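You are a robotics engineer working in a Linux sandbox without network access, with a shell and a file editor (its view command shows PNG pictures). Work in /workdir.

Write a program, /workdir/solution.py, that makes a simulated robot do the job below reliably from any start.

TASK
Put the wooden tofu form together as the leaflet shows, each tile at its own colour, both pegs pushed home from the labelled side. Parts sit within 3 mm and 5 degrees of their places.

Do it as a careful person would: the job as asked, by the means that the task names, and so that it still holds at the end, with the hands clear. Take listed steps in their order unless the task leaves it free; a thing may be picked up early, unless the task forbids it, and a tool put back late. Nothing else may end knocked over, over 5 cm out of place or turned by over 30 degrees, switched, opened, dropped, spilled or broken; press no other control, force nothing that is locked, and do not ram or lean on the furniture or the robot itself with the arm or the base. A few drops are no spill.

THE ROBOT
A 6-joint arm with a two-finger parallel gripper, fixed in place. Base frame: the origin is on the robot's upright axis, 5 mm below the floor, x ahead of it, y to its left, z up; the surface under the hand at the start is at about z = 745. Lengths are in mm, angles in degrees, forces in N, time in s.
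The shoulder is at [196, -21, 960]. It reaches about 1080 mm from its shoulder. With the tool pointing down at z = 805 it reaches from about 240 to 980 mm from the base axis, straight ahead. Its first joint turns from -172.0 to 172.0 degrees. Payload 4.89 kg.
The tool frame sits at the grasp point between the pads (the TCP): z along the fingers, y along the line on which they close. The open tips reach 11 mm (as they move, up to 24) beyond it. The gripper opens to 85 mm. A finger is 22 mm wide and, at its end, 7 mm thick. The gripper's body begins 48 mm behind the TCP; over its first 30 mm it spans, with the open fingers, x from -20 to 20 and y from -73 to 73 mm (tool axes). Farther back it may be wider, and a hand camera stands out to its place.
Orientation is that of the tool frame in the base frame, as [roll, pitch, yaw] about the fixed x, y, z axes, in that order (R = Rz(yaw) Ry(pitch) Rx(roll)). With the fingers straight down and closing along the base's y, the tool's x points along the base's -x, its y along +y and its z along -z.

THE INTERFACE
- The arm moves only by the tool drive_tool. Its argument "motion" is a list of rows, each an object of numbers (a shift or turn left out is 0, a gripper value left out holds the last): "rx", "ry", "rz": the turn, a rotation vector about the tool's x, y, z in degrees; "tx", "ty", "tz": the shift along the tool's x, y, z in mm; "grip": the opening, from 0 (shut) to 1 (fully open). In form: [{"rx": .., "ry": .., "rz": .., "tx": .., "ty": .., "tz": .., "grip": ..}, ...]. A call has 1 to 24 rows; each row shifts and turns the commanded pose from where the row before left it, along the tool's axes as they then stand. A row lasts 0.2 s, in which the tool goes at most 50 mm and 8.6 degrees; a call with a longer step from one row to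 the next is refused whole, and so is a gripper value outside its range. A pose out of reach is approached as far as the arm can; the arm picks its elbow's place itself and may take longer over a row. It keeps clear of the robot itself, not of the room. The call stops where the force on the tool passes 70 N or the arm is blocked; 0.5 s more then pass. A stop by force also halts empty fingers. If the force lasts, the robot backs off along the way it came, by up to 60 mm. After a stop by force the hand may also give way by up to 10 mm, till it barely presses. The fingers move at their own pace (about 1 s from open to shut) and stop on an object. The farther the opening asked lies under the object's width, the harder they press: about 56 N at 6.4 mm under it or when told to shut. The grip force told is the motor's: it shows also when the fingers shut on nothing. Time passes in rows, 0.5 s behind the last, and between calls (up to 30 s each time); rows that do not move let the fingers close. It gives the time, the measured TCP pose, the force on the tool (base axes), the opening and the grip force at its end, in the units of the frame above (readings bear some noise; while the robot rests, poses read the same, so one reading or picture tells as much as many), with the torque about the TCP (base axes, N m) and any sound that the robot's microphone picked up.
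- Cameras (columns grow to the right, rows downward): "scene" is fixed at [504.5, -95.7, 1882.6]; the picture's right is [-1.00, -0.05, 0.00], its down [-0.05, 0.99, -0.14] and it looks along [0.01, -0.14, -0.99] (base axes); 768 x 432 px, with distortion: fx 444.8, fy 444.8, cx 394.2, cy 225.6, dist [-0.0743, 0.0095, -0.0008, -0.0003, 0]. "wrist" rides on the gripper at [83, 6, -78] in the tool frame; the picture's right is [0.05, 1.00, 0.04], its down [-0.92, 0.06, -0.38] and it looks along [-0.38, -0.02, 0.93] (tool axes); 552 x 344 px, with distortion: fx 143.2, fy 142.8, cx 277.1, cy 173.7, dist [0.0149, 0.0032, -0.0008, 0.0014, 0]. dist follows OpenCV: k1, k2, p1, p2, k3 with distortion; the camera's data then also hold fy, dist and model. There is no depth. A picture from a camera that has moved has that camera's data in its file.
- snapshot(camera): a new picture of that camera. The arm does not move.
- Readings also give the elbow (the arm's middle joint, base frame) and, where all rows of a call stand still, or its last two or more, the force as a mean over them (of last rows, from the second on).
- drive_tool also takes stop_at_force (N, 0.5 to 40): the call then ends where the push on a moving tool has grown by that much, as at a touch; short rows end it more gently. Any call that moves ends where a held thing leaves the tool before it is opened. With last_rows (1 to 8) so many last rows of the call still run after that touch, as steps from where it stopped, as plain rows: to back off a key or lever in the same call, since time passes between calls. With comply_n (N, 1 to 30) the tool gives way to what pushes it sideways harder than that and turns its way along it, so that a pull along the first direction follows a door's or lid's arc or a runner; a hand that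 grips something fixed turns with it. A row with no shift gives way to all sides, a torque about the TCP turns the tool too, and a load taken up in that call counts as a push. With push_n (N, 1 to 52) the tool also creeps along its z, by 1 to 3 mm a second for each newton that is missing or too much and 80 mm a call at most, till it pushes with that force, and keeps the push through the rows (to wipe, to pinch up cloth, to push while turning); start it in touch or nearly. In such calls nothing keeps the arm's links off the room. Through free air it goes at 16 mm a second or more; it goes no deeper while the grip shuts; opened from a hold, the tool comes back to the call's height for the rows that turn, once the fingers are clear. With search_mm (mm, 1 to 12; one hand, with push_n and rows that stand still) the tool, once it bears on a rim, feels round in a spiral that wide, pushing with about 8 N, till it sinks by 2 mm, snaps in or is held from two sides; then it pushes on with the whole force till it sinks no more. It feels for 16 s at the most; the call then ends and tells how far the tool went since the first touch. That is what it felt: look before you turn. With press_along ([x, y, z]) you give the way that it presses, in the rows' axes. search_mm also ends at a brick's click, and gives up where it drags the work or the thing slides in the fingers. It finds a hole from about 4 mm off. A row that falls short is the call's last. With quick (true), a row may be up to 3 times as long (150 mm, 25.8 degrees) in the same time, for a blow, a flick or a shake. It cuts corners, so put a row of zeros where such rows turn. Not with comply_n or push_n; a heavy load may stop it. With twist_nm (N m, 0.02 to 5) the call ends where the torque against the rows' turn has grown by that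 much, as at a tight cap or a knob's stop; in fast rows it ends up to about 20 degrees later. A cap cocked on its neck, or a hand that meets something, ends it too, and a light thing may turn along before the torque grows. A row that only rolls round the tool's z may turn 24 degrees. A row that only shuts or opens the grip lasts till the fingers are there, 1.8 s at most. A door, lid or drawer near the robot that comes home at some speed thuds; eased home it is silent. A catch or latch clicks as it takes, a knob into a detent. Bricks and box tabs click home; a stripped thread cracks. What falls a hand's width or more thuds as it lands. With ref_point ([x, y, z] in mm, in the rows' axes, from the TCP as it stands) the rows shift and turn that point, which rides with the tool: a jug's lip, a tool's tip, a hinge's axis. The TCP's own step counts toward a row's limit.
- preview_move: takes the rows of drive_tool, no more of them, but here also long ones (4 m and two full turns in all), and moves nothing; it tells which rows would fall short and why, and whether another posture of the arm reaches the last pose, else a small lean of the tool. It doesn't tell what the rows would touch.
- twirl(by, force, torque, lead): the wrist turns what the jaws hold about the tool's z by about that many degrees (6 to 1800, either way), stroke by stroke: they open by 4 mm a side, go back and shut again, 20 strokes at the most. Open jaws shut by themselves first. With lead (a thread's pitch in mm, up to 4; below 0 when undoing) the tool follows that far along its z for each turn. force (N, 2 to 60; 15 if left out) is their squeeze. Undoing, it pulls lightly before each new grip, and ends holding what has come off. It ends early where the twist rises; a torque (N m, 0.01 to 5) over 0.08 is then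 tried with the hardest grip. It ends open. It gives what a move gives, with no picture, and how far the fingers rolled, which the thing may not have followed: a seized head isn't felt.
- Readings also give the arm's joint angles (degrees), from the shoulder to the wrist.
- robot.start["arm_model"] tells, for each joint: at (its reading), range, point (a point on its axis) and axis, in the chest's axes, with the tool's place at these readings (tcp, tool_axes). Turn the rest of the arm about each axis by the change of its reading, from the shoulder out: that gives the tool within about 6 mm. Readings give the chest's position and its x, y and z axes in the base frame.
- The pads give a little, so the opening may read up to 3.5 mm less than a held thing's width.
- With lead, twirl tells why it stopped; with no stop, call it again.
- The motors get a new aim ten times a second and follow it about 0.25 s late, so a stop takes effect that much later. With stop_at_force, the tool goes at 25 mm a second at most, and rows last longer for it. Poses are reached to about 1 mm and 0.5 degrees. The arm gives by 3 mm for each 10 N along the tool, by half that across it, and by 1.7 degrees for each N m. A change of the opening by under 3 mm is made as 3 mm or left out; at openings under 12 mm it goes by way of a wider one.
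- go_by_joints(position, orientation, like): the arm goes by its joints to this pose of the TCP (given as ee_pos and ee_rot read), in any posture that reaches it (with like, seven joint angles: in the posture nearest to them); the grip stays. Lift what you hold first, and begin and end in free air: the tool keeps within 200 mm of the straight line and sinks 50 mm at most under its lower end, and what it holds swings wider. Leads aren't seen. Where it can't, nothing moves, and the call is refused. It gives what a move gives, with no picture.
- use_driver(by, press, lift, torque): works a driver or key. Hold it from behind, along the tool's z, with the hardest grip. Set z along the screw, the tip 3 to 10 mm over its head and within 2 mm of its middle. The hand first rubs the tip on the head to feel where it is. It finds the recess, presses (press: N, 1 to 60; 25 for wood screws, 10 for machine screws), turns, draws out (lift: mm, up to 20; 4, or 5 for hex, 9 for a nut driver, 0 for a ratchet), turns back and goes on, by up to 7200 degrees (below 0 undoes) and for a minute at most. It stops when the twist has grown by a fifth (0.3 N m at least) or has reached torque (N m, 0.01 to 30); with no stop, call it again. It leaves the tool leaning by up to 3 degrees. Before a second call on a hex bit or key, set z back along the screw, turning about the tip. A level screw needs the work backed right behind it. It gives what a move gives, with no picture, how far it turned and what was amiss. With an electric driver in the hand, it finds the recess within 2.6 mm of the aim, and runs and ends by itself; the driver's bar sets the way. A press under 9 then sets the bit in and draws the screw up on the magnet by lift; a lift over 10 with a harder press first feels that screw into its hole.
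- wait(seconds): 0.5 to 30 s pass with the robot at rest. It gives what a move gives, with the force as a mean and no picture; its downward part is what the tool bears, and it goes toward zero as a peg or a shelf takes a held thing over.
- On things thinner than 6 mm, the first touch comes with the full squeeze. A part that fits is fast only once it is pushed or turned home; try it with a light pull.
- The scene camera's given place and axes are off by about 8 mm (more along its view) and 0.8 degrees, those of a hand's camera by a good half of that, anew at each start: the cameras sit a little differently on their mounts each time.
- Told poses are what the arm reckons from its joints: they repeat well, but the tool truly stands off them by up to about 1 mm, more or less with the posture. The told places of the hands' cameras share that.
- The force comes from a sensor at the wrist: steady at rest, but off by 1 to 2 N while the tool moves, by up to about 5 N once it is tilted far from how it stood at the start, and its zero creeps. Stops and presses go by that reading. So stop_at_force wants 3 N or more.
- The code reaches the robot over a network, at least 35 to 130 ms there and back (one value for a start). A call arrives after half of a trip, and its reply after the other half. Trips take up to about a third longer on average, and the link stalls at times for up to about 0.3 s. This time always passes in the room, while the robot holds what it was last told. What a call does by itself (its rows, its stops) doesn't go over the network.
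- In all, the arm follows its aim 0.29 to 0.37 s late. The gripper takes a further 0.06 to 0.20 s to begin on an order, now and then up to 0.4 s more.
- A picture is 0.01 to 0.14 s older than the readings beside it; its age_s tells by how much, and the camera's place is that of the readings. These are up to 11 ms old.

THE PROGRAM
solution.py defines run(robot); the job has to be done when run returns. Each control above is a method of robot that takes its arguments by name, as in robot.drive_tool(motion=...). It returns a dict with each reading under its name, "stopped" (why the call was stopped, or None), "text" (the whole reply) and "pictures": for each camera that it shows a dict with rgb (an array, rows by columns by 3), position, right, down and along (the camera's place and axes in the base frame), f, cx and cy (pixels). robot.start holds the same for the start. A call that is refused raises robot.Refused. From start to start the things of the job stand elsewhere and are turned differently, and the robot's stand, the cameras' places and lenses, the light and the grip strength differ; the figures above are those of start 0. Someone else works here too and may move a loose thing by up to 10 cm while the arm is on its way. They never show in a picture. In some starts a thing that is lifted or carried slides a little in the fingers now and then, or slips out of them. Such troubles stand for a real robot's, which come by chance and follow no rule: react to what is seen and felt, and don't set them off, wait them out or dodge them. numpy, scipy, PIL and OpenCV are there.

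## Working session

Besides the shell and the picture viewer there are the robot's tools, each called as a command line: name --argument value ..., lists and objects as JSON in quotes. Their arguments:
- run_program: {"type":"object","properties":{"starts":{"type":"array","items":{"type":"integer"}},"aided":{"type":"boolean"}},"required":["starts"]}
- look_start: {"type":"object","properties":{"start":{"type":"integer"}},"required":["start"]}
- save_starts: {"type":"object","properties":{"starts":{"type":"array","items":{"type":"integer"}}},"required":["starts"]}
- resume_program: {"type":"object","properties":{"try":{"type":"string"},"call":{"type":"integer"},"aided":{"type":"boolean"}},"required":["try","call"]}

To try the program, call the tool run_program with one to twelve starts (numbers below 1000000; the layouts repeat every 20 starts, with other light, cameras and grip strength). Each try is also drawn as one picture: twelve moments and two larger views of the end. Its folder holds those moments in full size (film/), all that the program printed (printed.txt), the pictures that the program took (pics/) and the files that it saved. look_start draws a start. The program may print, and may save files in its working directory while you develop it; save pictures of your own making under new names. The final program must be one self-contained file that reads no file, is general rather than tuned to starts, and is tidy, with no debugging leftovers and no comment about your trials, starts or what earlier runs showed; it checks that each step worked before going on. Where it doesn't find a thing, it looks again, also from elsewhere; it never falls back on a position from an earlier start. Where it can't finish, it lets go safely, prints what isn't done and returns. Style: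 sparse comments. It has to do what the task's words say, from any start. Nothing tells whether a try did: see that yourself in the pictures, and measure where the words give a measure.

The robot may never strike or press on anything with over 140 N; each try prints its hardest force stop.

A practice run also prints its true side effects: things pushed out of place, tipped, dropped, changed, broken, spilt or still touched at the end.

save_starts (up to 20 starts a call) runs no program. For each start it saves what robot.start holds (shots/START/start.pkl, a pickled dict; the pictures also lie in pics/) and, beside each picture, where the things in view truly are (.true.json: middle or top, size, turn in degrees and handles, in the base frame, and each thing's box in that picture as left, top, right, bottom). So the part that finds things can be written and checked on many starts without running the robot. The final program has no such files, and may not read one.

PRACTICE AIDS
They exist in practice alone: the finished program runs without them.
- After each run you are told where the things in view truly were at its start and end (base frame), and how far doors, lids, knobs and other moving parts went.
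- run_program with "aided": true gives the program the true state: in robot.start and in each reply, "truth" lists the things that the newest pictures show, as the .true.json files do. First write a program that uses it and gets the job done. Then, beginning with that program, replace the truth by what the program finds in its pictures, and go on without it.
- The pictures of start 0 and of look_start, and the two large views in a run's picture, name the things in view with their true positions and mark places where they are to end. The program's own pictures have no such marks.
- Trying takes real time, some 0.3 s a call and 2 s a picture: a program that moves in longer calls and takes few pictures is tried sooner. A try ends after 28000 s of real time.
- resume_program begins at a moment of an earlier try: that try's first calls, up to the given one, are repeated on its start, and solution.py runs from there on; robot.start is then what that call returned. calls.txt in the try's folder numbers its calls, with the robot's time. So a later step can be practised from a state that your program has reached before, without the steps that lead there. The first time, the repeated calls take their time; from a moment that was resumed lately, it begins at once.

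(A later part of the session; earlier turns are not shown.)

```bash
cd /workdir && cat src/d_arm.py src/e_bench.py
```

```text
# ---------------------------------------------------------------- arm


class Setback(Exception):
    """A step went wrong and has to be taken up again."""


def rows_along(path):
    return [dict(zip(("tx", "ty", "tz", "rx", "ry", "rz"), unscrew(inv(a) @ b).round(4).tolist()))
            for a, b in zip(path, path[1:])]


def apart(a, b):
    """The distance between two poses, with a degree counted as a millimetre."""
    return norm(unscrew(inv(a) @ b))


class Arm:
    """Moves the tool to poses in the base frame, and takes pictures."""

    def __init__(self, robot):
        self.robot = robot
        self.read(robot.start)
        self.aim = self.tool
        self.lens = Lens()
        self.mounts = [inv(self.tool) @ told_pose(robot.start["pictures"]["wrist"])]
        self.mount = self.mounts[0]
        model = robot.start["arm_model"]
        joint, axis = np.array(model["point"]), np.array(model["axis"])
        flat = joint - np.outer((joint - joint[0]) @ axis[1], axis[1])
        along = np.array(model["tool_axes"])[2]
        self.shoulder = joint[0] + robot.start["chest position"]
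        self.span = norm(flat[3] - flat[1]) + norm(flat[4] - flat[3])
        self.hand_length = (model["tcp"] - joint[5]) @ along
        wrist = model["tcp"] - along * self.hand_length
        self.side_offset = (wrist - joint[0]) @ axis[1]
        self.wrist_offset = norm(wrist - joint[5])

    def read(self, reply):
        self.reply = reply
        self.tool = pose(Rotation.from_euler("xyz", reply["ee_rot"], degrees=True).as_matrix(), reply["ee_pos"])
        self.gap = reply["finger_gap"]
        self.force = np.array(reply.get("mean force", reply["contact_force"]))

    def posture(self, T):
        """The arm's heading, its spare reach and the last joint's roll at a tool pose."""
        wrist = apply(T, -Z * self.hand_length) - self.shoulder
        way = heading(wrist) - np.degrees(np.arcsin(self.side_offset / max(norm(wrist[:2]), 150)))
        left = turn(Z * way)[:3, 1]
        out = unit(np.cross(T[:3, 2], left))
        spare = self.span - norm(wrist - left * self.side_offset - out * self.wrist_offset)
        return way, spare, heading([-T[:3, 0] @ out, -T[:3, 1] @ out])

    def wrist_points(self, T):
        """Points on the underside of the wrist's links at a tool pose."""
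        left = turn(Z * self.posture(T)[0])[:3, 1]
        out = unit(np.cross(T[:3, 2], left))
        a, b = (v.reshape(-1, 1) for v in np.meshgrid(np.linspace(-0.5, 1.8, 14), np.linspace(-0.5, 1.5, 12)))
        return apply(T, -Z * self.hand_length) - a * out * self.wrist_offset - b * left * self.side_offset - Z * 60

    def reaches(self, T):
        _, left_over, roll = self.posture(T)
        inner = min(norm((apply(T, -Z * d) - self.shoulder)[:2]) for d in (0, self.hand_length))
        return left_over > 8 and abs(roll) < 168 and inner > 270

    def within_reach(self, T):
        inward = unit((self.shoulder - T[:3, 3]) * [1, 1, 0])
        for _ in range(40):
            if self.posture(T)[1] > 12:
                break
            T = shift(inward * 8) @ T
        return T

    @staticmethod
    def line(a, b, step=45):
        move = unscrew(inv(a) @ b)
        n = int(max(norm(move[:3]) / step, norm(move[3:]) / min(8, step))) + 1
        return [a @ screw(move * i / n) for i in range(1, n + 1)]

    def arc(self, a, b, step=45, turn_step=8):
        """Poses from a to b that turn the hand the way round that its last joint allows."""
        ends = []
        for T in (a, b):
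            lean = swing(-Z, T[:3, 2])
            way = self.posture(T)[0]
            yaw = heading(-(turn(-lean) @ T)[:3, 0])
            ends.append(np.r_[T[:3, 3], lean, way + wrap(yaw - way)])
        d = ends[1] - ends[0]
        n = int(max(norm(d[:3]) / step, (norm(d[3:6]) + abs(d[6])) / turn_step)) + 1
        return [shift(v[:3]) @ turn(v[3:6]) @ turn(Z * v[6]) @ DOWN for v in np.linspace(*ends, n + 1)[1:]]

    def can_follow(self, path):
        """Asks the robot whether it could go through the poses."""
        try:
            return "short by" not in self.robot.preview_move(motion=rows_along([self.aim] + path))["text"]
        except self.robot.Refused:
            return True

    def follow(self, path, gap=None, **options):
        """Drives through the poses. Returns why the arm stopped short, or None."""
        path = list(path) + [path[-1]]
        while path:
            path[:1] = self.line(self.aim, path[0], 48)
            leg, path = [self.aim] + path[:24], path[24:]
            rows = rows_along(leg)
            if gap is not None:
                rows[0]["grip"] = float(np.clip(gap / OPEN, 0, 1))
            self.read(self.robot.drive_tool(motion=rows, **options))
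            stopped = self.reply["stopped"]
            self.aim = leg[-1]
            if stopped:
                fine = [T for a, b in zip(leg, leg[1:]) for T in [a] + self.line(a, b, 0.4)]
                self.aim = min(fine, key=lambda T: norm((T - self.tool) * [100, 100, 100, 1]))
                self.aim = pose(self.aim[:3, :3], self.tool[:3, 3])
            if apart(self.aim, self.tool) > 3 and (stopped or norm(self.force) < 6):
                self.aim = self.tool
            if stopped:
                return stopped
        if not options and norm(self.force) < 3:
            self.aim = self.aim @ screw(0.25 * unscrew(inv(self.aim) @ self.tool))
        return None

    def move(self, T, step=45, **options):
        return self.follow(self.line(self.aim, T, step), **options)

    def align(self, T, point, way=-Z):
        """Nudges the tool till, seen along way, a point on it is where the pose T has it.

        The arm goes in steps of about 1 mm and half a degree, so the last fraction is made up by leaning.
        """
        across = np.eye(3) - np.outer(way, way)
        for n in range(6):
            error = across @ (apply(self.tool, point) - apply(T, point))
            turned = unscrew(self.tool @ inv(T))[3:]
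            lean = 0.5 * unit(np.cross(error, way))
            if abs(turned @ way) > 0.32:
                nudge = np.r_[0, 0, 0, -way * (turned @ way)]
            elif norm(error) < 0.22 + 0.05 * n:
                break
            elif norm(error) < 0.55 and norm(across @ turned + lean) < 0.85:
                nudge = np.r_[0, 0, 0, lean]
            else:
                nudge = -np.r_[error, 0.4 * across @ turned]
            self.aim = about(T[:3, 3], screw(-nudge)) @ self.aim
            self.move(T, stop_at_force=8)

    def go_by_joints(self, T):
        """Goes to a pose in a posture like the one that the arm began in."""
        like = [float(self.posture(T)[0]), *self.robot.start["joint angles"][1:6], 0]
        turns = Rotation.from_matrix(T[:3, :3]).as_euler("xyz", degrees=True)
        self.read(self.robot.go_by_joints(position=T[:3, 3].tolist(), orientation=turns.tolist(), like=like))
        self.aim = self.tool

    def grip(self, gap):
        self.read(self.robot.drive_tool(motion=[{"grip": float(np.clip(gap / OPEN, 0, 1))}, {}, {}]))

    def rest(self, rows=3):
        self.read(self.robot.drive_tool(motion=[{}] * rows))

    def facing(self, point, distance, way, dip):
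        """The tool pose from which the camera sees a point along a heading, dip degrees downward."""
        ray = (self.mount @ turn(X * 4))[:3, 2]
        T = turn(Z * way) @ turn(Y * (dip - 90 + np.degrees(np.arctan2(-ray[0], ray[2])))) @ DOWN
        return shift(point - apply(T, self.mount[:3, 3] + ray * distance)) @ T

    def picture(self):
        data = self.robot.snapshot(camera="wrist")["pictures"]["wrist"]
        self.mounts.append(inv(self.tool) @ told_pose(data))
        first = self.mounts[0]
        self.mount = first @ screw(np.median([unscrew(inv(first) @ m) for m in self.mounts[:30]], 0))
        return View(data, self.lens, told_pose(data) @ inv(self.mount), self.gap)


# ---------------------------------------------------------------- the bench

KIT = ([("bar", None, 1), ("side", None, 2), ("cross", None, 4), ("block", None, 3), ("peg", None, 2)]
       + [("tile", colour, 1) for colour in TILE_COLOURS])
TABLE_ABOUT = 745.0
TRAVEL = 160.0
FORM_LEVELS = (26, 38, 52, 70, 90, 106)


class Missing(Setback):
    pass


def note(*words):
    pass


def alike(a, b):
    return a.kind == b.kind and a.colour == b.colour


class Bench:
    """Knows where things are, and takes the hand about among them."""

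    def __init__(self, robot):
        self.arm = Arm(robot)
        self.table = TABLE_ABOUT
        self.base = self.ground = self.sector = self.held = self.lost = None
        self.width = 0.0
        self.loose, self.slots, self.bad_spots, self.shapes = [], [], [], {}

    @property
    def scale(self):
        return self.base.shape.scale

    def form(self):
        return [self.base] + [s.part.at(self.base.T @ s.seat) for s in self.slots if s.filled] if self.base else []

    def bodies(self, but=None):
        return self.form() + [b for b in self.loose if b is not but]

    def on_form(self, part):
        return (abs(apply(inv(self.base.T), part.centre)) < self.base.shape.size / 2)[:2].all()

    def carried(self, tool):
        return [self.held.at(tool @ self.held.T)] if self.held else []

    def raised(self, T):
        """The pose above T at which the hand and its load pass over everything."""
        lowest = min([apply(T, hand_points(20))[:, 2].min()] + [b.foot for b in self.carried(T)])
        return self.arm.within_reach(shift(Z * max(0, self.table + TRAVEL - lowest)) @ T)

    def drive(self, path, **options):
        stopped = self.arm.follow(path, **options)
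        if self.held and stopped and "as much as was asked" not in stopped:
            note("stopped:", stopped)
            self.arm.rest()
        if self.held and self.arm.gap < self.width - 5:
            self.held, self.lost = None, self.arm.tool[:3, 3]
            raise Setback("it slipped out of the fingers")
        return stopped

    def move(self, T, step=45, **options):
        return self.drive(self.arm.line(self.arm.aim, T, step), **options)

    def travel(self, T, gap=None):
        """Up, and across at travel height till above T. Tells whether the arm got there."""
        arm = self.arm
        here, there = self.raised(arm.aim), self.raised(T)
        if self.drive(arm.line(arm.aim, here, 25) + arm.arc(here, there, 35 if self.held else 45)):
            raise Setback("the arm was stopped on its way")
        if gap is not None and abs(gap - arm.gap) > 1:
            arm.grip(gap)
        return apart(arm.tool, there) < 8

    def go(self, T, gap=None):
        """Travels, and comes down while feeling for anything in the way."""
        if self.travel(T, gap) and self.move(T, 20, stop_at_force=6):
            raise Setback("the hand met something on its way down")
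        if apart(self.arm.tool, T) > 4:
            raise Setback("the arm doesn't reach there")

    def can_visit(self, T):
        here = self.raised(self.arm.aim)
        way = [here, *self.arm.arc(here, self.raised(T), 400, 70)]
        return self.arm.can_follow(way + [T] + way[::-1])

    def unfold(self):
        """Frees an arm whose straight way back to the base is barred by the robot's own body."""
        T = self.raised(shift(self.base.centre) @ turn(Z * heading(self.base.centre - self.arm.shoulder)) @ DOWN)
        if not self.can_visit(T):
            note("  unfold")
            self.move(self.raised(self.arm.aim), 25)
            self.arm.go_by_joints(shift(Z * 60) @ T)

    def look(self, point, distance, way, dip):
        """A picture of a point from travel height or above; way is measured from the arm's heading."""
        T = self.arm.facing(point, distance, heading(point - self.arm.shoulder) + way, dip)
        self.travel(T, None if self.held else OPEN)
        return self.arm.picture()

    def look_round(self, point, count=2, distance=230):
        side = 90 if wrap(heading(-self.arm.aim[:3, 0]) - heading(point - self.arm.shoulder)) > 0 else -90
        outward = unit((point - self.arm.shoulder) * [1, 1, 0])
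        across = np.cross(Z, outward) * np.sign(side)
        spots = [(-85, 0, 70), (60, 30, 85), (0, -90, 75), (-30, 100, 88)]
        return [self.look(point + a * outward + b * across, distance, side, dip) for a, b, dip in spots[:count]]

    def on_table(self, way, radius):
        return np.r_[self.arm.shoulder[:2], self.table] + turn(Z * way)[:3, 0] * radius

    def sweep(self, middle, again=0):
        """Pictures of the whole work area, from other places each time."""
        way = heading(middle - self.arm.shoulder)
        spots = [(480, a) for a in range(-60, 55, 22)] + [(760, a) for a in range(40, -50, -17)]
        return [self.look(self.on_table(way + a, r + (0, -90, 50)[again % 3]), 340, 90 if again % 2 else -90, 86)
                for r, a in spots]

    def find_base(self):
        """Finds the base, and on it measures the kit's scale and the hand camera's true place."""
        arm = self.arm
        scene = View(arm.robot.start["pictures"]["scene"], Lens())
        scene.lens.learn([scene])
        hint = detect_base([scene], arm.shoulder, 1000, self.table, (1.0,))
        start = heading(arm.tool[:3, 3] - arm.shoulder)
        ways = [heading(hint.centre - arm.shoulder)] if hint and hint.score > 0.9 else []
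        ways += [start / 2, start / 2 - 45, start / 2 + 45] * 3
        for _ in range(9):
            way = ways.pop(0)
            views = [self.look(self.on_table(way + a, r), 360, -90, 86)
                     for r, a in ((500, -22), (500, 0), (500, 22), (720, 12), (720, -12))]
            arm.lens.learn(views)
            base = detect_base(views, arm.shoulder, 1000, self.table, (0.94, 1.0, 1.06))
            note("base", way, hint and hint.score, base and base.score)
            if not base or base.score < 1.3:
                continue
            ways.insert(0, heading(base.centre - arm.shoulder))
            close = [self.look(apply(base.T, [x, 0, 40]), distance, turned, dip) for x, distance, turned, dip in
                     ((-50, 230, -150, 70), (50, 260, -85, 55), (-60, 230, -10, 85), (0, 270, 0, 50),
                      (-40, 260, 70, 55), (50, 230, 140, 70))]
            views = self.sweep(base.centre)
            arm.lens.learn(views)
            base = fit(base, close, FLAT * [1, 1, 3, 1, 1, 1], coarse=(14, 10, 6, 4, 3), calibrate=True)
            far = [v for v in best_views(base.centre, views, 6) if match(base, [v]) > 0.3]
            base = fit(base, close + far, FLAT, fine=(3, 2, 2, 1.5), calibrate=True)
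            note("calibrated", base.score, len(far), base.shape.scale * 290, base.foot, unscrew(arm.lens.fix), ways[0])
            if base.score > 0.7 and len(far) > 2 and match(base, close[-1:]) > 0.6:
                self.base, self.table = base, base.foot
                self.shapes = {kind: Shape(kind, self.scale) for kind in DRAWINGS}
                return views + close
            arm.lens.fix = np.eye(4)
        raise Setback("the base was not found")

    def take_stock(self, plan, thorough=False):
        """Adds the parts that the plan's views show and that aren't surely accounted for."""
        on_form = thorough and norm(plan.centre - self.base.centre) < 260
        floors = self.table + np.multiply((0, TRAY, 2 * TRAY) + (FORM_LEVELS if on_form else ()), self.scale)
        for lie in ("upright", "fallen", "tumbled")[:3 if thorough else 2]:
            for kind, colour, count in KIT:
                model = Body(self.shapes[kind], np.eye(4), colour)
                count -= sum(alike(b, model) for b in self.form() + self.carried(np.eye(4)))
                sure = [b for b in self.loose if b.score > 0.74]
                missing = count - sum(alike(b, model) for b in sure)
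                if missing > 0:
                    if lie == "tumbled":
                        new = detect_tumbled(plan.views, model, np.r_[plan.centre[:2], self.table], self.form() + sure)
                    else:
                        new = detect(plan, model, floors, missing, self.form() + sure, lie == "fallen")
                    self.loose = [b for b in self.loose if not overlaps(b, [n for n in new if n.score > b.score])]
                    self.loose += [b for b in new if not overlaps(b, self.loose)]
                    for extra in sorted((b for b in self.loose if alike(b, model)), key=lambda b: -b.score)[count:]:
                        if extra.score < 0.55:
                            self.loose.remove(extra)
                    note("stock", lie, *[w for b in new for w in (b.kind, b.score, b.up, b)]) if new and (lie != "upright" or len(plan.views) < 9) else 0

    def review(self, views, spot, thorough=False):
        """Brings what is known of the parts round a spot up to date."""
        for body in sorted(self.loose, key=lambda b: norm(b.centre - spot)):
            distance = norm(body.centre - spot)
            if distance < 110 + body.shape.size[0] / 2 and (distance < 1 or in_sight(body, views, self.bodies(body)) > 0.6):
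                seen = refine_any_way(body, views, self.bodies(body))
                body.score = seen.score
                if seen.score > 0.6:
                    body.T = seen.T
                elif seen.score < 0.35:
                    self.loose.remove(body)
        self.take_stock(Plan(views, spot, 280), thorough)

    def refit_base(self, views):
        """Follows the base's small shifts. False if it isn't about where it was."""
        others = self.form()[1:] + self.loose + self.carried(views[-1].tool)
        spread = [10, 10, 0.3, 0.02, 0.02, 5]
        fits = [fit(self.base, views, spread, others, coarse) for coarse in ((), (6, 4), (18, 12, 8, 5, 3))]
        base = max(fits, key=lambda b: agreement(b, views, others) - 0.01 * norm(b.centre - self.base.centre) ** 0.5)
        note("  base", base.score, agreement(base, views, others), unscrew(inv(self.base.T) @ base.T)[[0, 1, 2, 5]])
        found = base.score > 0.55 and agreement(base, views, others) > 0.52
        if found:
            self.base = base
        return found

    def find_base_again(self):
        """Looks for a base that has been moved, with whatever is on it."""
        old = self.base
        for distance in (300, 360, 260):
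            views = self.look_round(old.centre, 4, distance)
            plan = Plan(views, old.centre, 330, cell=4.0)
            for colour in ("warm", "dark"):
                for guess in plan.guesses(Body(old.shape, np.eye(4), colour), self.table, 3):
                    flipped = guess.T[:3, 0] @ old.T[:3, 0] < 0
                    self.base = old.at(guess.T @ turn(Z * 180 * flipped))
                    self.refit_base(views)
                    if self.refit_base(views):
                        return
        self.base = old
        raise Setback("the base was not found again")

    def find_part(self, model, ease):
        """The easiest loose part like the model, seen afresh, and the views of it."""
        sweeps = 0
        for _ in range(8):
            choice = [b for b in self.loose if alike(b, model) and b.score > 0.6]
            if self.lost is not None:
                spot, self.lost = np.r_[self.lost[:2], self.table + 20], None
                views = self.look_round(spot, 4, 280)
                if norm(spot - self.base.centre) < 260:
                    self.refit_base(views)
                self.review(views, spot, thorough=True)
            elif choice:
                part = max(choice, key=ease)
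                views = self.look_round(part.centre)
                self.review(views, part.centre)
                note("  seen", part.score, part.up, part.tilt, part.foot - self.table, part)
                if part in self.loose:
                    if part.score > 0.68:
                        return part, views
                    part.score = min(part.score, 0.5)
            else:
                sweeps += 1
                self.take_stock(Plan(self.sweep(self.base.centre, sweeps), self.base.centre, 750))
                if sweeps == 2:
                    self.lost = self.base.centre
        raise Missing("it was not found")

    def free_sector(self):
        """The headings on either side of the base between which the robot's own body leaves the arm room."""
        def hand(way):
            return shift(self.on_table(way, 600) + Z * 25) @ turn(Z * way) @ DOWN

        middle = heading(self.base.centre - self.arm.shoulder)
        self.travel(hand(middle))
        sides = middle + np.outer((-1, 1), np.arange(24, 77, 4))
        return [next((way for way in ways if not self.can_visit(hand(way))), ways[-1]) for ways in sides]

    def free_spot(self, part):
        """A bare place on the table for a part, with room for the hand round it."""
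        middle = heading(self.base.centre - self.arm.shoulder)
        ways, radii = (a.ravel() for a in np.meshgrid(middle + np.arange(-60, 61, 2), np.arange(460, 801, 20)))
        spots = np.array([self.on_table(way, r) for way, r in zip(ways, radii)])
        things = np.concatenate([apply(b.T, b.shape.skin[::7]) for b in self.bodies(part)])
        room = np.minimum(self.ground.room(spots), norm(spots[:, None, :2] - things[:, :2], axis=2).min(1))
        room -= sum(30 * (norm(spots - bad, axis=1) < 90) for bad in self.bad_spots)
        room = np.minimum(room, 40 + 5 * np.minimum(ways - self.sector[0], self.sector[1] - ways))
        needed = part.shape.size.max() / 2 + 60
        return spots[np.argmax(np.minimum(room, needed) + 0.1 * np.minimum(room, 160) - 0.05 * norm(spots - part.centre, axis=1))]
```

```bash
cd /workdir && cat src/f_grasp.py; cat dev/hook.py dev/resume.py dev/build.sh dev/clean.py; cat tmp/ex.py
```

```text
# ---------------------------------------------------------------- taking hold

Grasp = collections.namedtuple("Grasp", "cost T width")
Choice = collections.namedtuple("Choice", "cost grasp gap goal")

# Where a part can be pinched to turn it over: a point, the axis across, the width.
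PINCHES = {
    "side": [((0, 0, 38), Y, 10), ((0, 0, 39), X, 49), ((0, 0, 25), Z, 50)],
    "cross": [((0, 0, 33), Y, 10), ((0, 1.5, 15), X, 49), ((0, -1.5, 15), X, 49), ((0, 0, 22), Z, 44)],
    "tile": [(Z * 6 + (X + Y - across) * d, across, 48.5) for across in (X, Y) for d in (0, -12, 12)],
    "block": [(Z * z, across, width) for across in (X, Y) for z, width in ((46, 18), (14, 48.5))],
    "bar": [((0, 0, 8), Y, 36), ((0, 9, 8), Z, 16), ((0, -9, 8), Z, 16)],
    "peg": [((0, -19, 10), X, 16), ((0, -19, 9), Z, 18), ((0, 0, 4.5), Y, 56)],
}
# The axes that may point up when a part is put down, by the quarter turns that it then still needs.
# The bar is let go half over, and falls flat.
RESTS = {"side": [[Z], [Y, -Y]], "cross": [[Z], [X, -X], [Y, -Y]], "tile": [[Z], [X, -X, Y, -Y], [-Z]],
         "block": [[Z], [X, -X, Y, -Y]], "bar": [[Z, Z + Y, Z - Y]], "peg": [[Z], [X, -X, Y]]}


def grasps(part):
    """Grasps with which a part can be put into the form, in the part's frame."""
    scale, top = part.shape.scale, part.shape.size[2]
    both, four = (0, 180), (0, 90, 180, 270)
    width, places, depths, yaws, pitches = {
        "side": (10, (0, -12, 12, -60, 60), (20, 13), both, (0, -12, 12, -24, 24)),
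        "cross": (10, (0, 35 + 14 / scale), (22, 15), both, (0, -15, 15)),
        "tile": (48.5, (0, -8, 8), (10.5, 7.5, 3.5), four, (0,)),
        "block": (18, (0,), (20,), four, (0, -15, 15)),
        "bar": (36, (-45, -30, -60, 0), (14, 9), both, (0, -12, 12)),
        "peg": (16, (23, -23), (15, 11), (-90, 90), (0, -15, 15, -30)),
    }[part.kind]
    for x, depth, yaw, pitch in itertools.product(places, depths, yaws, pitches):
        if part.kind != "peg" or x * yaw < 0:
            T = turn(Z * yaw) @ shift([x * scale, 0, top - depth * scale]) @ turn(Y * pitch) @ DOWN
            cost = abs(x - places[0]) / 30 + 3 * (depths[0] / depth - 1) + abs(pitch) / 20
            yield Grasp(cost, T @ shift(-Z * tip_reach(width * scale)), width * scale)


def pinches(part):
    """Grasps from all sides, down to a pinch with the pads' corners."""
    scale = part.shape.scale
    for point, across, width in PINCHES[part.kind]:
        for pitch, roll, flip in itertools.product(np.arange(0, 360, 7.5), (0, -10, 10, -20, 20), (0, 180)):
            T = shift(np.multiply(point, scale)) @ turn(swing(Y, across)) @ turn(Y * pitch) @ turn(X * roll) @ turn(Z * flip)
            if angle(T[:3, 2], -part.T[2, :3]) < (30 if roll else 62):
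                for cost, x, depth in ((0, 0, 11), (0.4, 0, 4.5), (0.8, 5, 5), (0.8, -5, 5), (1.6, 8.5, 2.5), (1.6, -8.5, 2.5)):
                    yield Grasp(cost + abs(roll) / 5, T @ shift([x, 0, depth - tip_reach(width * scale)]), width * scale)


def turns_needed(part):
    rests = RESTS[part.kind]
    return next((n for n, ups in enumerate(rests) if (part.up == ups).all(1).any()), len(rests))


def crowding(room):
    return max(0, 4 - room) ** 2 / 2


def between_pads(part):
    """A part in the tool's frame, once the pads have centred and squared it."""
    k = abs(part.T[1, :3]).argmax()
    part = part.at(about(Z * 15, turn(swing(part.T[:3, k], Y * np.sign(part.T[1, k])))) @ part.T)
    return part.at(shift(-Y * part.centre[1]) @ part.T)


class Handler(Bench):
    """Picks parts up and puts them down."""

    def __init__(self, robot):
        super().__init__(robot)
        self.misses = []
        self.slack = 6.0

    def tightness(self, T, gap, bodies):
        """A cost for how near the hand comes to things and to the table."""
        points = np.r_[apply(T, hand_points(round(gap))), self.arm.wrist_points(T)]
        return crowding(min([self.ground.clearance(points) + 2.7] + [b.distance(points) for b in bodies]))

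    def picking(self, part, grasp):
        """The cost of taking a part so, and the opening to come with."""
        arm, T = self.arm, part.T @ grasp.T
        if angle(T[:3, 2], -Z) > 62 or not (arm.reaches(T) and arm.reaches(shift(Z * 65) @ T)):
            return np.inf, 0
        cost, gap = min((self.tightness(T, grasp.width + extra, self.bodies()) + (16 - extra) / 15, grasp.width + extra)
                        for extra in (16, 7, 3.5))
        cost += self.tightness(T, grasp.width, []) + max(0, 40 - arm.posture(T)[1]) / 20
        for missed in self.misses:
            same_way = abs(missed[:3, 1] @ T[:3, 1]) > 0.95 and norm(missed[:2, 3] - T[:2, 3]) < 12
            cost += 6 * (same_way and T[2, 3] < missed[2, 3] + 1)
        return cost, gap

    def choose(self, part, options):
        """The cheapest of the (cost, grasp, goal) options that suits both picking and placing, or None."""
        arm, picks, visits, found = self.arm, {}, {}, []
        things = [b.at(shift(-Z * 4) @ b.T) for b in self.bodies(part)]

        def allowed(T):
            key = tuple((T[:3] * [1, 0, 6, 0.04]).round().flat)
            if key not in visits:
                visits[key] = self.can_visit(T)
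                note("  preview refused") if not visits[key] else 0
            return visits[key]

        for cost, grasp, goal in sorted(options, key=lambda o: o[0]) + [(30, None, None)]:
            while found and found[0].cost <= min(cost, 30):
                best = found.pop(0)
                if allowed(part.T @ best.grasp.T) and allowed(best.goal @ best.grasp.T):
                    return best
            if cost >= 30:
                return None
            if id(grasp) not in picks:
                picks[id(grasp)] = self.picking(part, grasp)
            (picking, gap), T = picks[id(grasp)], goal @ grasp.T
            if picking < 30 and arm.reaches(T) and arm.reaches(shift(Z * (self.table + TRAVEL - part.at(goal).foot)) @ T):
                cost += picking + abs(arm.posture(T)[2]) / 400 + self.tightness(T, grasp.width + 5, things)
                found = sorted(found + [Choice(cost, grasp, gap, goal)], key=lambda c: c.cost)

    def leaning_in(self, spot, way, part):
        """The cost of reaching a spot with the hand leaning half over toward a heading."""
        hands = [shift(spot + Z * 30) @ turn(Z * way) @ turn(Y * 45) @ turn(Z * flip) @ DOWN for flip in (0, 180)]
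        return min([10] + [self.tightness(T, 60, self.bodies(part)) for T in hands
                           if self.arm.reaches(shift(Z * 90) @ T) and self.can_visit(T)])

    def ways_to_turn(self, part, spot):
        """Options for putting a part down on a spot, nearer to upright or at least easier to take."""
        way, needed = heading(spot - self.arm.shoulder), turns_needed(part)
        onward = [self.leaning_in(spot, way + yaw, part) for yaw in range(0, 360, 45)]
        ways = [*pinches(part), *grasps(part)]
        for left, up in [(n, up) for n, ups in enumerate(RESTS[part.kind][:needed + 1]) for up in ups]:
            rest = part.at(turn(X * 180 if up[2] < 0 else swing(up, Z)))
            lying = shift(-np.r_[rest.centre[:2], rest.foot]) @ rest.T
            places = []
            for yaw in range(0, 360, 45):
                T = shift(spot) @ turn(Z * (way + yaw)) @ lying
                cost = 3 * left + (9 + 3 * len(self.bad_spots)) * (0 < left == needed) + rest.tilt / 12
                cost += max(0, 20 - self.ground.room(apply(T, part.shape.corners)).min()) / 5
                places.append((cost + (left == 1) * onward[round((heading(T[:3, 2]) - way) / 45) % 8], T))
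            for grasp in ways:
                leans = [angle((T @ grasp.T)[:3, 2], -Z) for T in (part.T, lying)]
                if leans[1] < 62:
                    drop = max(0, 1 - apply(lying @ grasp.T, hand_points(round(grasp.width)))[:, 2].min())
                    for cost, T in places if drop < 9 else ():
                        outward = (turn(Z * -way) @ T @ grasp.T)[0, 2]
                        cost += grasp.cost + sum(np.square(leans)) / 2500 + 0.3 * drop + 0.5 * (1 - outward)
                        yield cost, grasp, shift(Z * drop) @ T

    def pick(self, part, views, choice):
        arm, grasp = self.arm, choice.grasp
        self.go(shift(Z * 35) @ part.T @ grasp.T, choice.gap)
        view = arm.picture()
        seen = refine(part, views + [view], self.bodies(part), (4, 3))
        note("  pre-grasp", match(seen, [view], self.bodies(part)), seen)
        if match(seen, [view], self.bodies(part)) < 0.5 or seen.score < 0.6:
            raise Setback("it is no longer where it was")
        part.T = seen.T
        target = part.T @ grasp.T
        above = shift(part.T[:3, :3] @ part.up * 28) @ target
        self.move(above, 20, stop_at_force=4)
        self.move(target, 3, stop_at_force=4)
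        self.misses.append(arm.tool)
        note("  at grasp", unscrew(inv(target) @ arm.tool))
        there = norm(arm.tool[:3, 3] - target[:3, 3]) < 2.5
        if there:
            arm.grip(0)
        note("  gap", arm.gap, grasp.width, arm.reply["finger_force"], arm.force)
        if not (there and -4.5 < arm.gap - grasp.width < 1.5):
            if arm.gap < 3:
                self.loose.remove(part)
                self.lost = part.centre
            arm.grip(choice.gap)
            self.move(above, 6)
            raise Setback("the fingers didn't close on it" if there else "the fingers met something beside it")
        self.loose.remove(part)
        self.held = between_pads(part.at(inv(arm.tool) @ part.T))
        self.width, self.slack = grasp.width, min(6, choice.gap - grasp.width)
        if self.move(shift(Z * (45 if self.on_form(part) else 15)) @ arm.aim, 4, stop_at_force=6):
            self.move(target, 4, stop_at_force=12)
            self.let_go()
            self.misses.append(target)
            self.lost = part.centre
            raise Setback("it is caught")
        self.misses = []
        self.carry_inward(part.centre, target)

    def carry_inward(self, place, T):
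        """Lifts a part that was taken at T just clear of the others, and brings it away from the table's edge."""
        step = self.ground.inward(place)
        points = np.r_[hand_points(round(self.width)), apply(self.held.T, self.held.shape.skin)]
        for lift in np.arange(80, TRAVEL + 20, 15):
            path = [self.arm.within_reach(shift(Z * lift + step * share) @ T) for share in np.linspace(0, 1, 7)]
            if all(b.distance(apply(S, points)) > 20 for S in path[1:] for b in self.bodies()):
                break
        self.drive(self.arm.line(self.arm.aim, path[0], 15) + path[1:] * bool(step.any()))

    def refit_held(self, view):
        """Measures how the part sits in the fingers, where its weight may have made it slide or tip."""
        hand, held = [view.from_hand()], self.held
        others = [b.at(inv(view.tool) @ b.T) for b in self.form()]
        pads = Z * (tip_reach(view.gap) - 8)
        down = unit(-view.tool[2, :3] * [1, 0, 1])
        lever = np.cross(held.centre - pads, down)[1]
        options = dict(others=others, resting=False, pivot=pads)
        self.held = fit(held, hand, [0.5, 0.5, 0.02, 0.02, 0.02, 0.4], **options)
        if held.kind == "peg":  # its height is found by touch
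            return
        fits = {self.held: 0.16}
        for drop in (3, 4.5, 6, 8, 10.5):
            slips = [(shift(down * drop), [0.3, 0.5, 1, 0.02, 0.2, 0.4])]
            if abs(lever) > 15:
                slips.append((about(pads, turn(Y * np.degrees(drop / lever))), [0.3, 0.5, 0.2, 0.02, 2, 0.4]))
            for slip, spread in slips:
                part = fit(held.at(slip @ held.T), hand, spread, **options)
                if (part.centre - held.centre) @ down > 2:
                    fits[part] = 0.11
        for coarse in ((8, 5), (24, 16, 10, 6)):
            part = fit(held, hand, [8, 0.5, 8, 0.02, 12, 0.4], coarse=coarse, fine=(5, 4, 3, 2, 2), **options)
            if apart(part.T, held.T) > 4:
                fits[part] = 0
        self.held = max(fits, key=lambda b: agreement(b, hand, others, False) + fits[b])
        note("  held", fits[self.held], agreement(next(iter(fits)), hand, others, False), agreement(self.held, hand, others, False), unscrew(about(-pads, self.held.T @ inv(held.T)))[[0, 1, 2, 4, 5]])

    def let_go(self):
        self.held = None
        self.arm.grip(self.width + self.slack)
        self.move(self.arm.aim @ shift(-Z * 28), 4)

    def put_down(self, goal=None):
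        """Puts the held part on the table; if no pose is given, on a free spot and as it hangs."""
        arm = self.arm
        if goal is None:
            part = self.carried(arm.tool)[0].levelled()
            goal = shift(self.free_spot(part) - np.r_[part.centre[:2], part.foot]) @ part.T
        self.travel(goal @ inv(self.held.T))
        self.refit_held(arm.picture())
        T = goal @ inv(self.held.T)
        try:
            self.go(shift(Z * 14) @ T)
        except Setback:
            self.bad_spots.append(goal[:3, 3])
            raise
        self.move(shift(-Z * 5) @ T, 1.3, stop_at_force=3.5)
        part = self.carried(arm.tool)[0]
        note("  put down", part.foot - self.table, part.up, part.tilt, arm.force)
        part.score = 0.7
        self.loose.append(part)
        self.let_go()

    def pattern_up(self):
        """Whether the held tile's upper face bears the pattern. A faint one is looked at in changing light."""
        arm, total, best = self.arm, 0, 0
        spot = self.free_spot(self.carried(arm.tool)[0])
        for way in (None, -100, -50, 0, 50, 100):
            if way is not None:
                self.travel(shift(spot) @ turn(Z * (heading(spot - arm.shoulder) + way)) @ DOWN)
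            view = arm.picture()
            self.refit_held(view)
            lines = relief(self.held, view.from_hand())
            total = total + lines / lines.std()
            best = max(best, standout(lines) / 1.2, standout(total))
            note("  relief", standout(lines), standout(total))
            if best > 6:
                break
        if best > min(4.8, self.held.relief_below):
            return True
        self.held = self.held.turned(X * 180)
        self.held.relief_below = best if self.held.relief_below == np.inf else 0
        return False




import pickle, time, traceback, zlib
np.set_printoptions(suppress=True, precision=2, linewidth=200)
_L = dict(log=[], notes=[], truth=None)
_job = [None]
def _cmp(b):
    tr = [t for t in _L['truth'] or [] if b.kind in t['name']]
    if not tr: return ''
    t = min(tr, key=lambda t: norm(t['centre'] - b.centre))
    return f"[vs truth {apply(b.T, Z * b.shape.size[2] / 2) - t['centre']} y{wrap(heading(b.T[:3, 0]) - t['yaw'], PERIOD[b.kind]):.1f} t{b.tilt:.0f}/{t['tilt']}]"
def note(*w):
    s = ' '.join(f'{x:.2f}' if isinstance(x, (float, np.floating)) else _cmp(x) if isinstance(x, Body) else str(x).replace('np.float64', '') for x in w)
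    _L['notes'].append(f"{_job[0].arm.reply['clock']:.0f}s p{len(_L['log']) - 1} " + ' '.join(s.split()).join(['  ' * s.startswith(' '), '']))
_print = print
def print(*w):
    note('PRINT', *w); _print(*w)
_picture = Arm.picture
def _pic(self):
    v = _picture(self); j = _job[0]
    f = lambda b: (b.kind, b.colour, b.T, b.shape.scale)
    _L['log'].append(dict(v.data, tool=v.tool, gap=v.gap, fix=self.lens.fix, white=self.lens.white, hue=dict(self.lens.hue), truth=_L['truth'],
                          bodies=[f(b) for b in j.bodies()], held=j.held and f(j.held), tag='', scores=[b.score for b in j.loose], filled=[s.filled for s in j.slots], width=j.width))
    _L['ground'] = j.ground and vars(j.ground)
    return v
Arm.picture = _pic
class _Spy:
    def __init__(s, r): s.r = r; s.start = r.start; s.Refused = r.Refused
    def __getattr__(s, n):
        def call(**k):
            o = getattr(s.r, n)(**k)
            if o.get('truth') and n == 'snapshot': _L['truth'] = o['truth']
            for l in o['text'].splitlines():
                if 'sound' in l or 'heard' in l: note('SOUND', l)
            return o
        return call
_init = Bench.__init__
def _i(self, r): _job[0] = self; _init(self, r)
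Bench.__init__ = _i
_run = run
def run(robot):
    t = time.time()
    try: _run(_Spy(robot))
    except Exception: print(traceback.format_exc()[-700:])
    _print('filled', sum(s.filled for s in _job[0].slots), 'real', round(time.time() - t), 'cpu', round(time.process_time()))
    open('notes.txt', 'w').write('\n'.join(_L['notes']) + '\n')
    for l in _L['log']: l['rgb'] = None
    pickle.dump(_L, open('log.pkl', 'wb'))
RESUME = None
if RESUME:
    def _assemble(self):
        l = pickle.loads(zlib.decompress(RESUME[0]))
        L = self.arm.lens; L.fix, L.white, L.hue = l['fix'], l['white'], l['hue']
        sc = l['bodies'][0][3]
        self.shapes = {k: Shape(k, sc) for k in DRAWINGS}
        B = [Body(self.shapes[k], T, c) for k, c, T, _ in l['bodies']]
        self.base = B[0]; self.table = self.base.foot
        self.slots = make_slots(self.shapes, TILE_COLOURS)
        for s, f in zip(self.slots, l['filled']): s.filled = f
        self.loose = B[1 + sum(l['filled']):]
        for b, s in zip(self.loose, l['scores']): b.score = s
        self.ground = Ground.__new__(Ground); vars(self.ground).update(l['ground']); self.width = l['width']
        if l['held']: self.held = Body(self.shapes[l['held'][0]], l['held'][2], l['held'][1])
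        _extra(self)
    def _extra(self): pass
    Assembler.survey = _assemble
# usage: resume.py RUN PICTURE_INDEX : builds dev solution that takes its state from that picture; prints the call number
import sys,pickle,glob,os,zlib
os.system('sh /workdir/dev/build.sh dev')
run=sorted(glob.glob(f'/workdir/runs/{sys.argv[1]}*'))[0];d=pickle.load(open(run+'/log.pkl','rb'));i=int(sys.argv[2])
pics=sorted(glob.glob(run+'/pics/*_wrist.png'),key=lambda p:int(os.path.basename(p).split('_')[0]))[-len(d['log']):]
l={k:d['log'][i][k] for k in ('fix','white','hue','bodies','held','scores','filled','width')};l['ground']=dict(d['ground'],rooms=(d['ground']['rooms']/4).round()*4)
s=open('/workdir/solution.py').read().replace('RESUME = None','RESUME = '+repr((zlib.compress(pickle.dumps(l)),)))
open('/workdir/solution.py','w').write(s+''.join(open(f).read() for f in sys.argv[3:]))
print(os.path.basename(run),[c for c in open(run+'/calls.txt') if 'snapshot' in c][i-len(d['log'])])
cd /workdir; cat src/*.py > solution.py; [ "$1" = dev ] && cat dev/hook.py >> solution.py; python3 -c "import solution"; rm -rf __pycache__
# builds the final solution.py: no notes, no hook
import ast,glob,re
s=''.join(open(f).read() for f in sorted(glob.glob('/workdir/src/*.py')))
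s=s.replace('def note(*words):\n    pass\n\n\n','')
s=''.join(l for l in s.splitlines(True) if not l.strip().startswith('note('))
s=s.replace('''            except Setback as why:
                if not (self.held and tries_left):''','''            except Setback as why:
                if not (self.held and tries_left):''')
s=re.sub(r'\n{4,}','\n\n\n',s).rstrip()+'\n'
assert 'note' not in s
ast.parse(s)
open('/workdir/solution.py','w').write(s)
print(len(s.splitlines()),'lines; longest',max(map(len,s.splitlines())))

def _extra(self): self.shaken = True; self.lost = self.base.centre
_work = Assembler.work_on
_t0 = []
def _w(self, slot):
    _t0.append(self.arm.reply['clock'])
    if _t0[-1] - _t0[0] > 900 or sum(s.filled for s in self.slots) >= STOP: raise RuntimeError('time cap')
    return _work(self, slot)
Assembler.work_on = _w
def print(*w):
    note('PRINT', *w)
    if 'Error' in w[0]: _print(w[0][-300:] if 'time cap' not in w[0] else 'cap')
```

```bash
cd /workdir && sed -i "s/        _extra(self)$/        self.sector = (-95, 75)\n        _extra(self)/" dev/hook.py && tail -6 dev/hook.py && sh dev/build.sh dev && ls runs | tail -15 && free -m && cat dev/story.sh dev/final.py
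```

```text
        self.ground = Ground.__new__(Ground); vars(self.ground).update(l['ground']); self.width = l['width']
        if l['held']: self.held = Body(self.shapes[l['held'][0]], l['held'][2], l['held'][1])
        self.sector = (-95, 75)
        _extra(self)
    def _extra(self): pass
    Assembler.survey = _assemble
026_start209
027_start207
028_start207
029_start210
029_start211
029_start212
029_start213
029_start214
029_start215
029_start216
029_start217
029_start218
029_start219
029_start227
029_start228
               total        used        free      shared  buff/cache   available
Mem:            3983         405        3478          13         344        3578
Swap:              0           0           0
# story.sh RUN from_s to_s
awk -v a=$2 -v b=$3 '{t=$1+0} t>=a&&t<=b' /workdir/runs/$1/notes.txt | grep -E "DROP|PRINT|detour|  plan|  seen|put down|stock|stopped|relief${4:+|$4}" | sed -e 's/\[vs truth//; s/-0\. /0 /g; s/0\. /0 /g; s/  */ /g' | cut -c1-${W:-130}
import sys,pickle,glob,numpy as np
np.set_printoptions(suppress=True,precision=1,linewidth=200)
for r in sorted(glob.glob(f'/workdir/runs/{sys.argv[1]}*')):
    d=pickle.load(open(r+'/log.pkl','rb'));s=d['log'][-1]['bodies'][0][3]
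    seats={'side':[(0,y,45) for y in(30,-30)],'tile':[(x,0,26) for x in(-60,0,60)],'cross':[(x,0,48) for x in(-90,-30,30,90)],'block':[(x,0,61) for x in(-60,0,60)],'press bar':[(0,0,98)],'peg':[(x,2,115.5) for x in(-128,128)]}
    res={}
    for l in d['log']:
        tr=l['truth'] or [];b=[t for t in tr if t['name']=='mould base']
        if not b: continue
        b=b[0];a=np.radians(b['yaw']);R=np.array([[np.cos(a),np.sin(a),0],[-np.sin(a),np.cos(a),0],[0,0,1]])
        for t in tr:
            for k,S in seats.items():
                if k in t['name'] and 'mould tile' not in t['name']:
                    p=R@(np.array(t['centre'])-b['centre'])+[0,0,65*s]
                    for q in S:
                        if np.linalg.norm(p-np.array(q)*s)<15: res[k,q]=(p-np.array(q)*s,t['tilt'],(t['yaw']-b['yaw']+45)%90-45)
    print(r.split('/')[-1],len(res),' '.join(f"{k[-4:]} {max([np.linalg.norm(v[0]) for kk,v in res.items() if kk[0]==k],default=-1):.1f}/{max([np.hypot(v[1],v[2]) for kk,v in res.items() if kk[0]==k],default=-1):.1f}" for k in seats),*[v[0] for kk,v in res.items() if kk[0]=='peg'])
```

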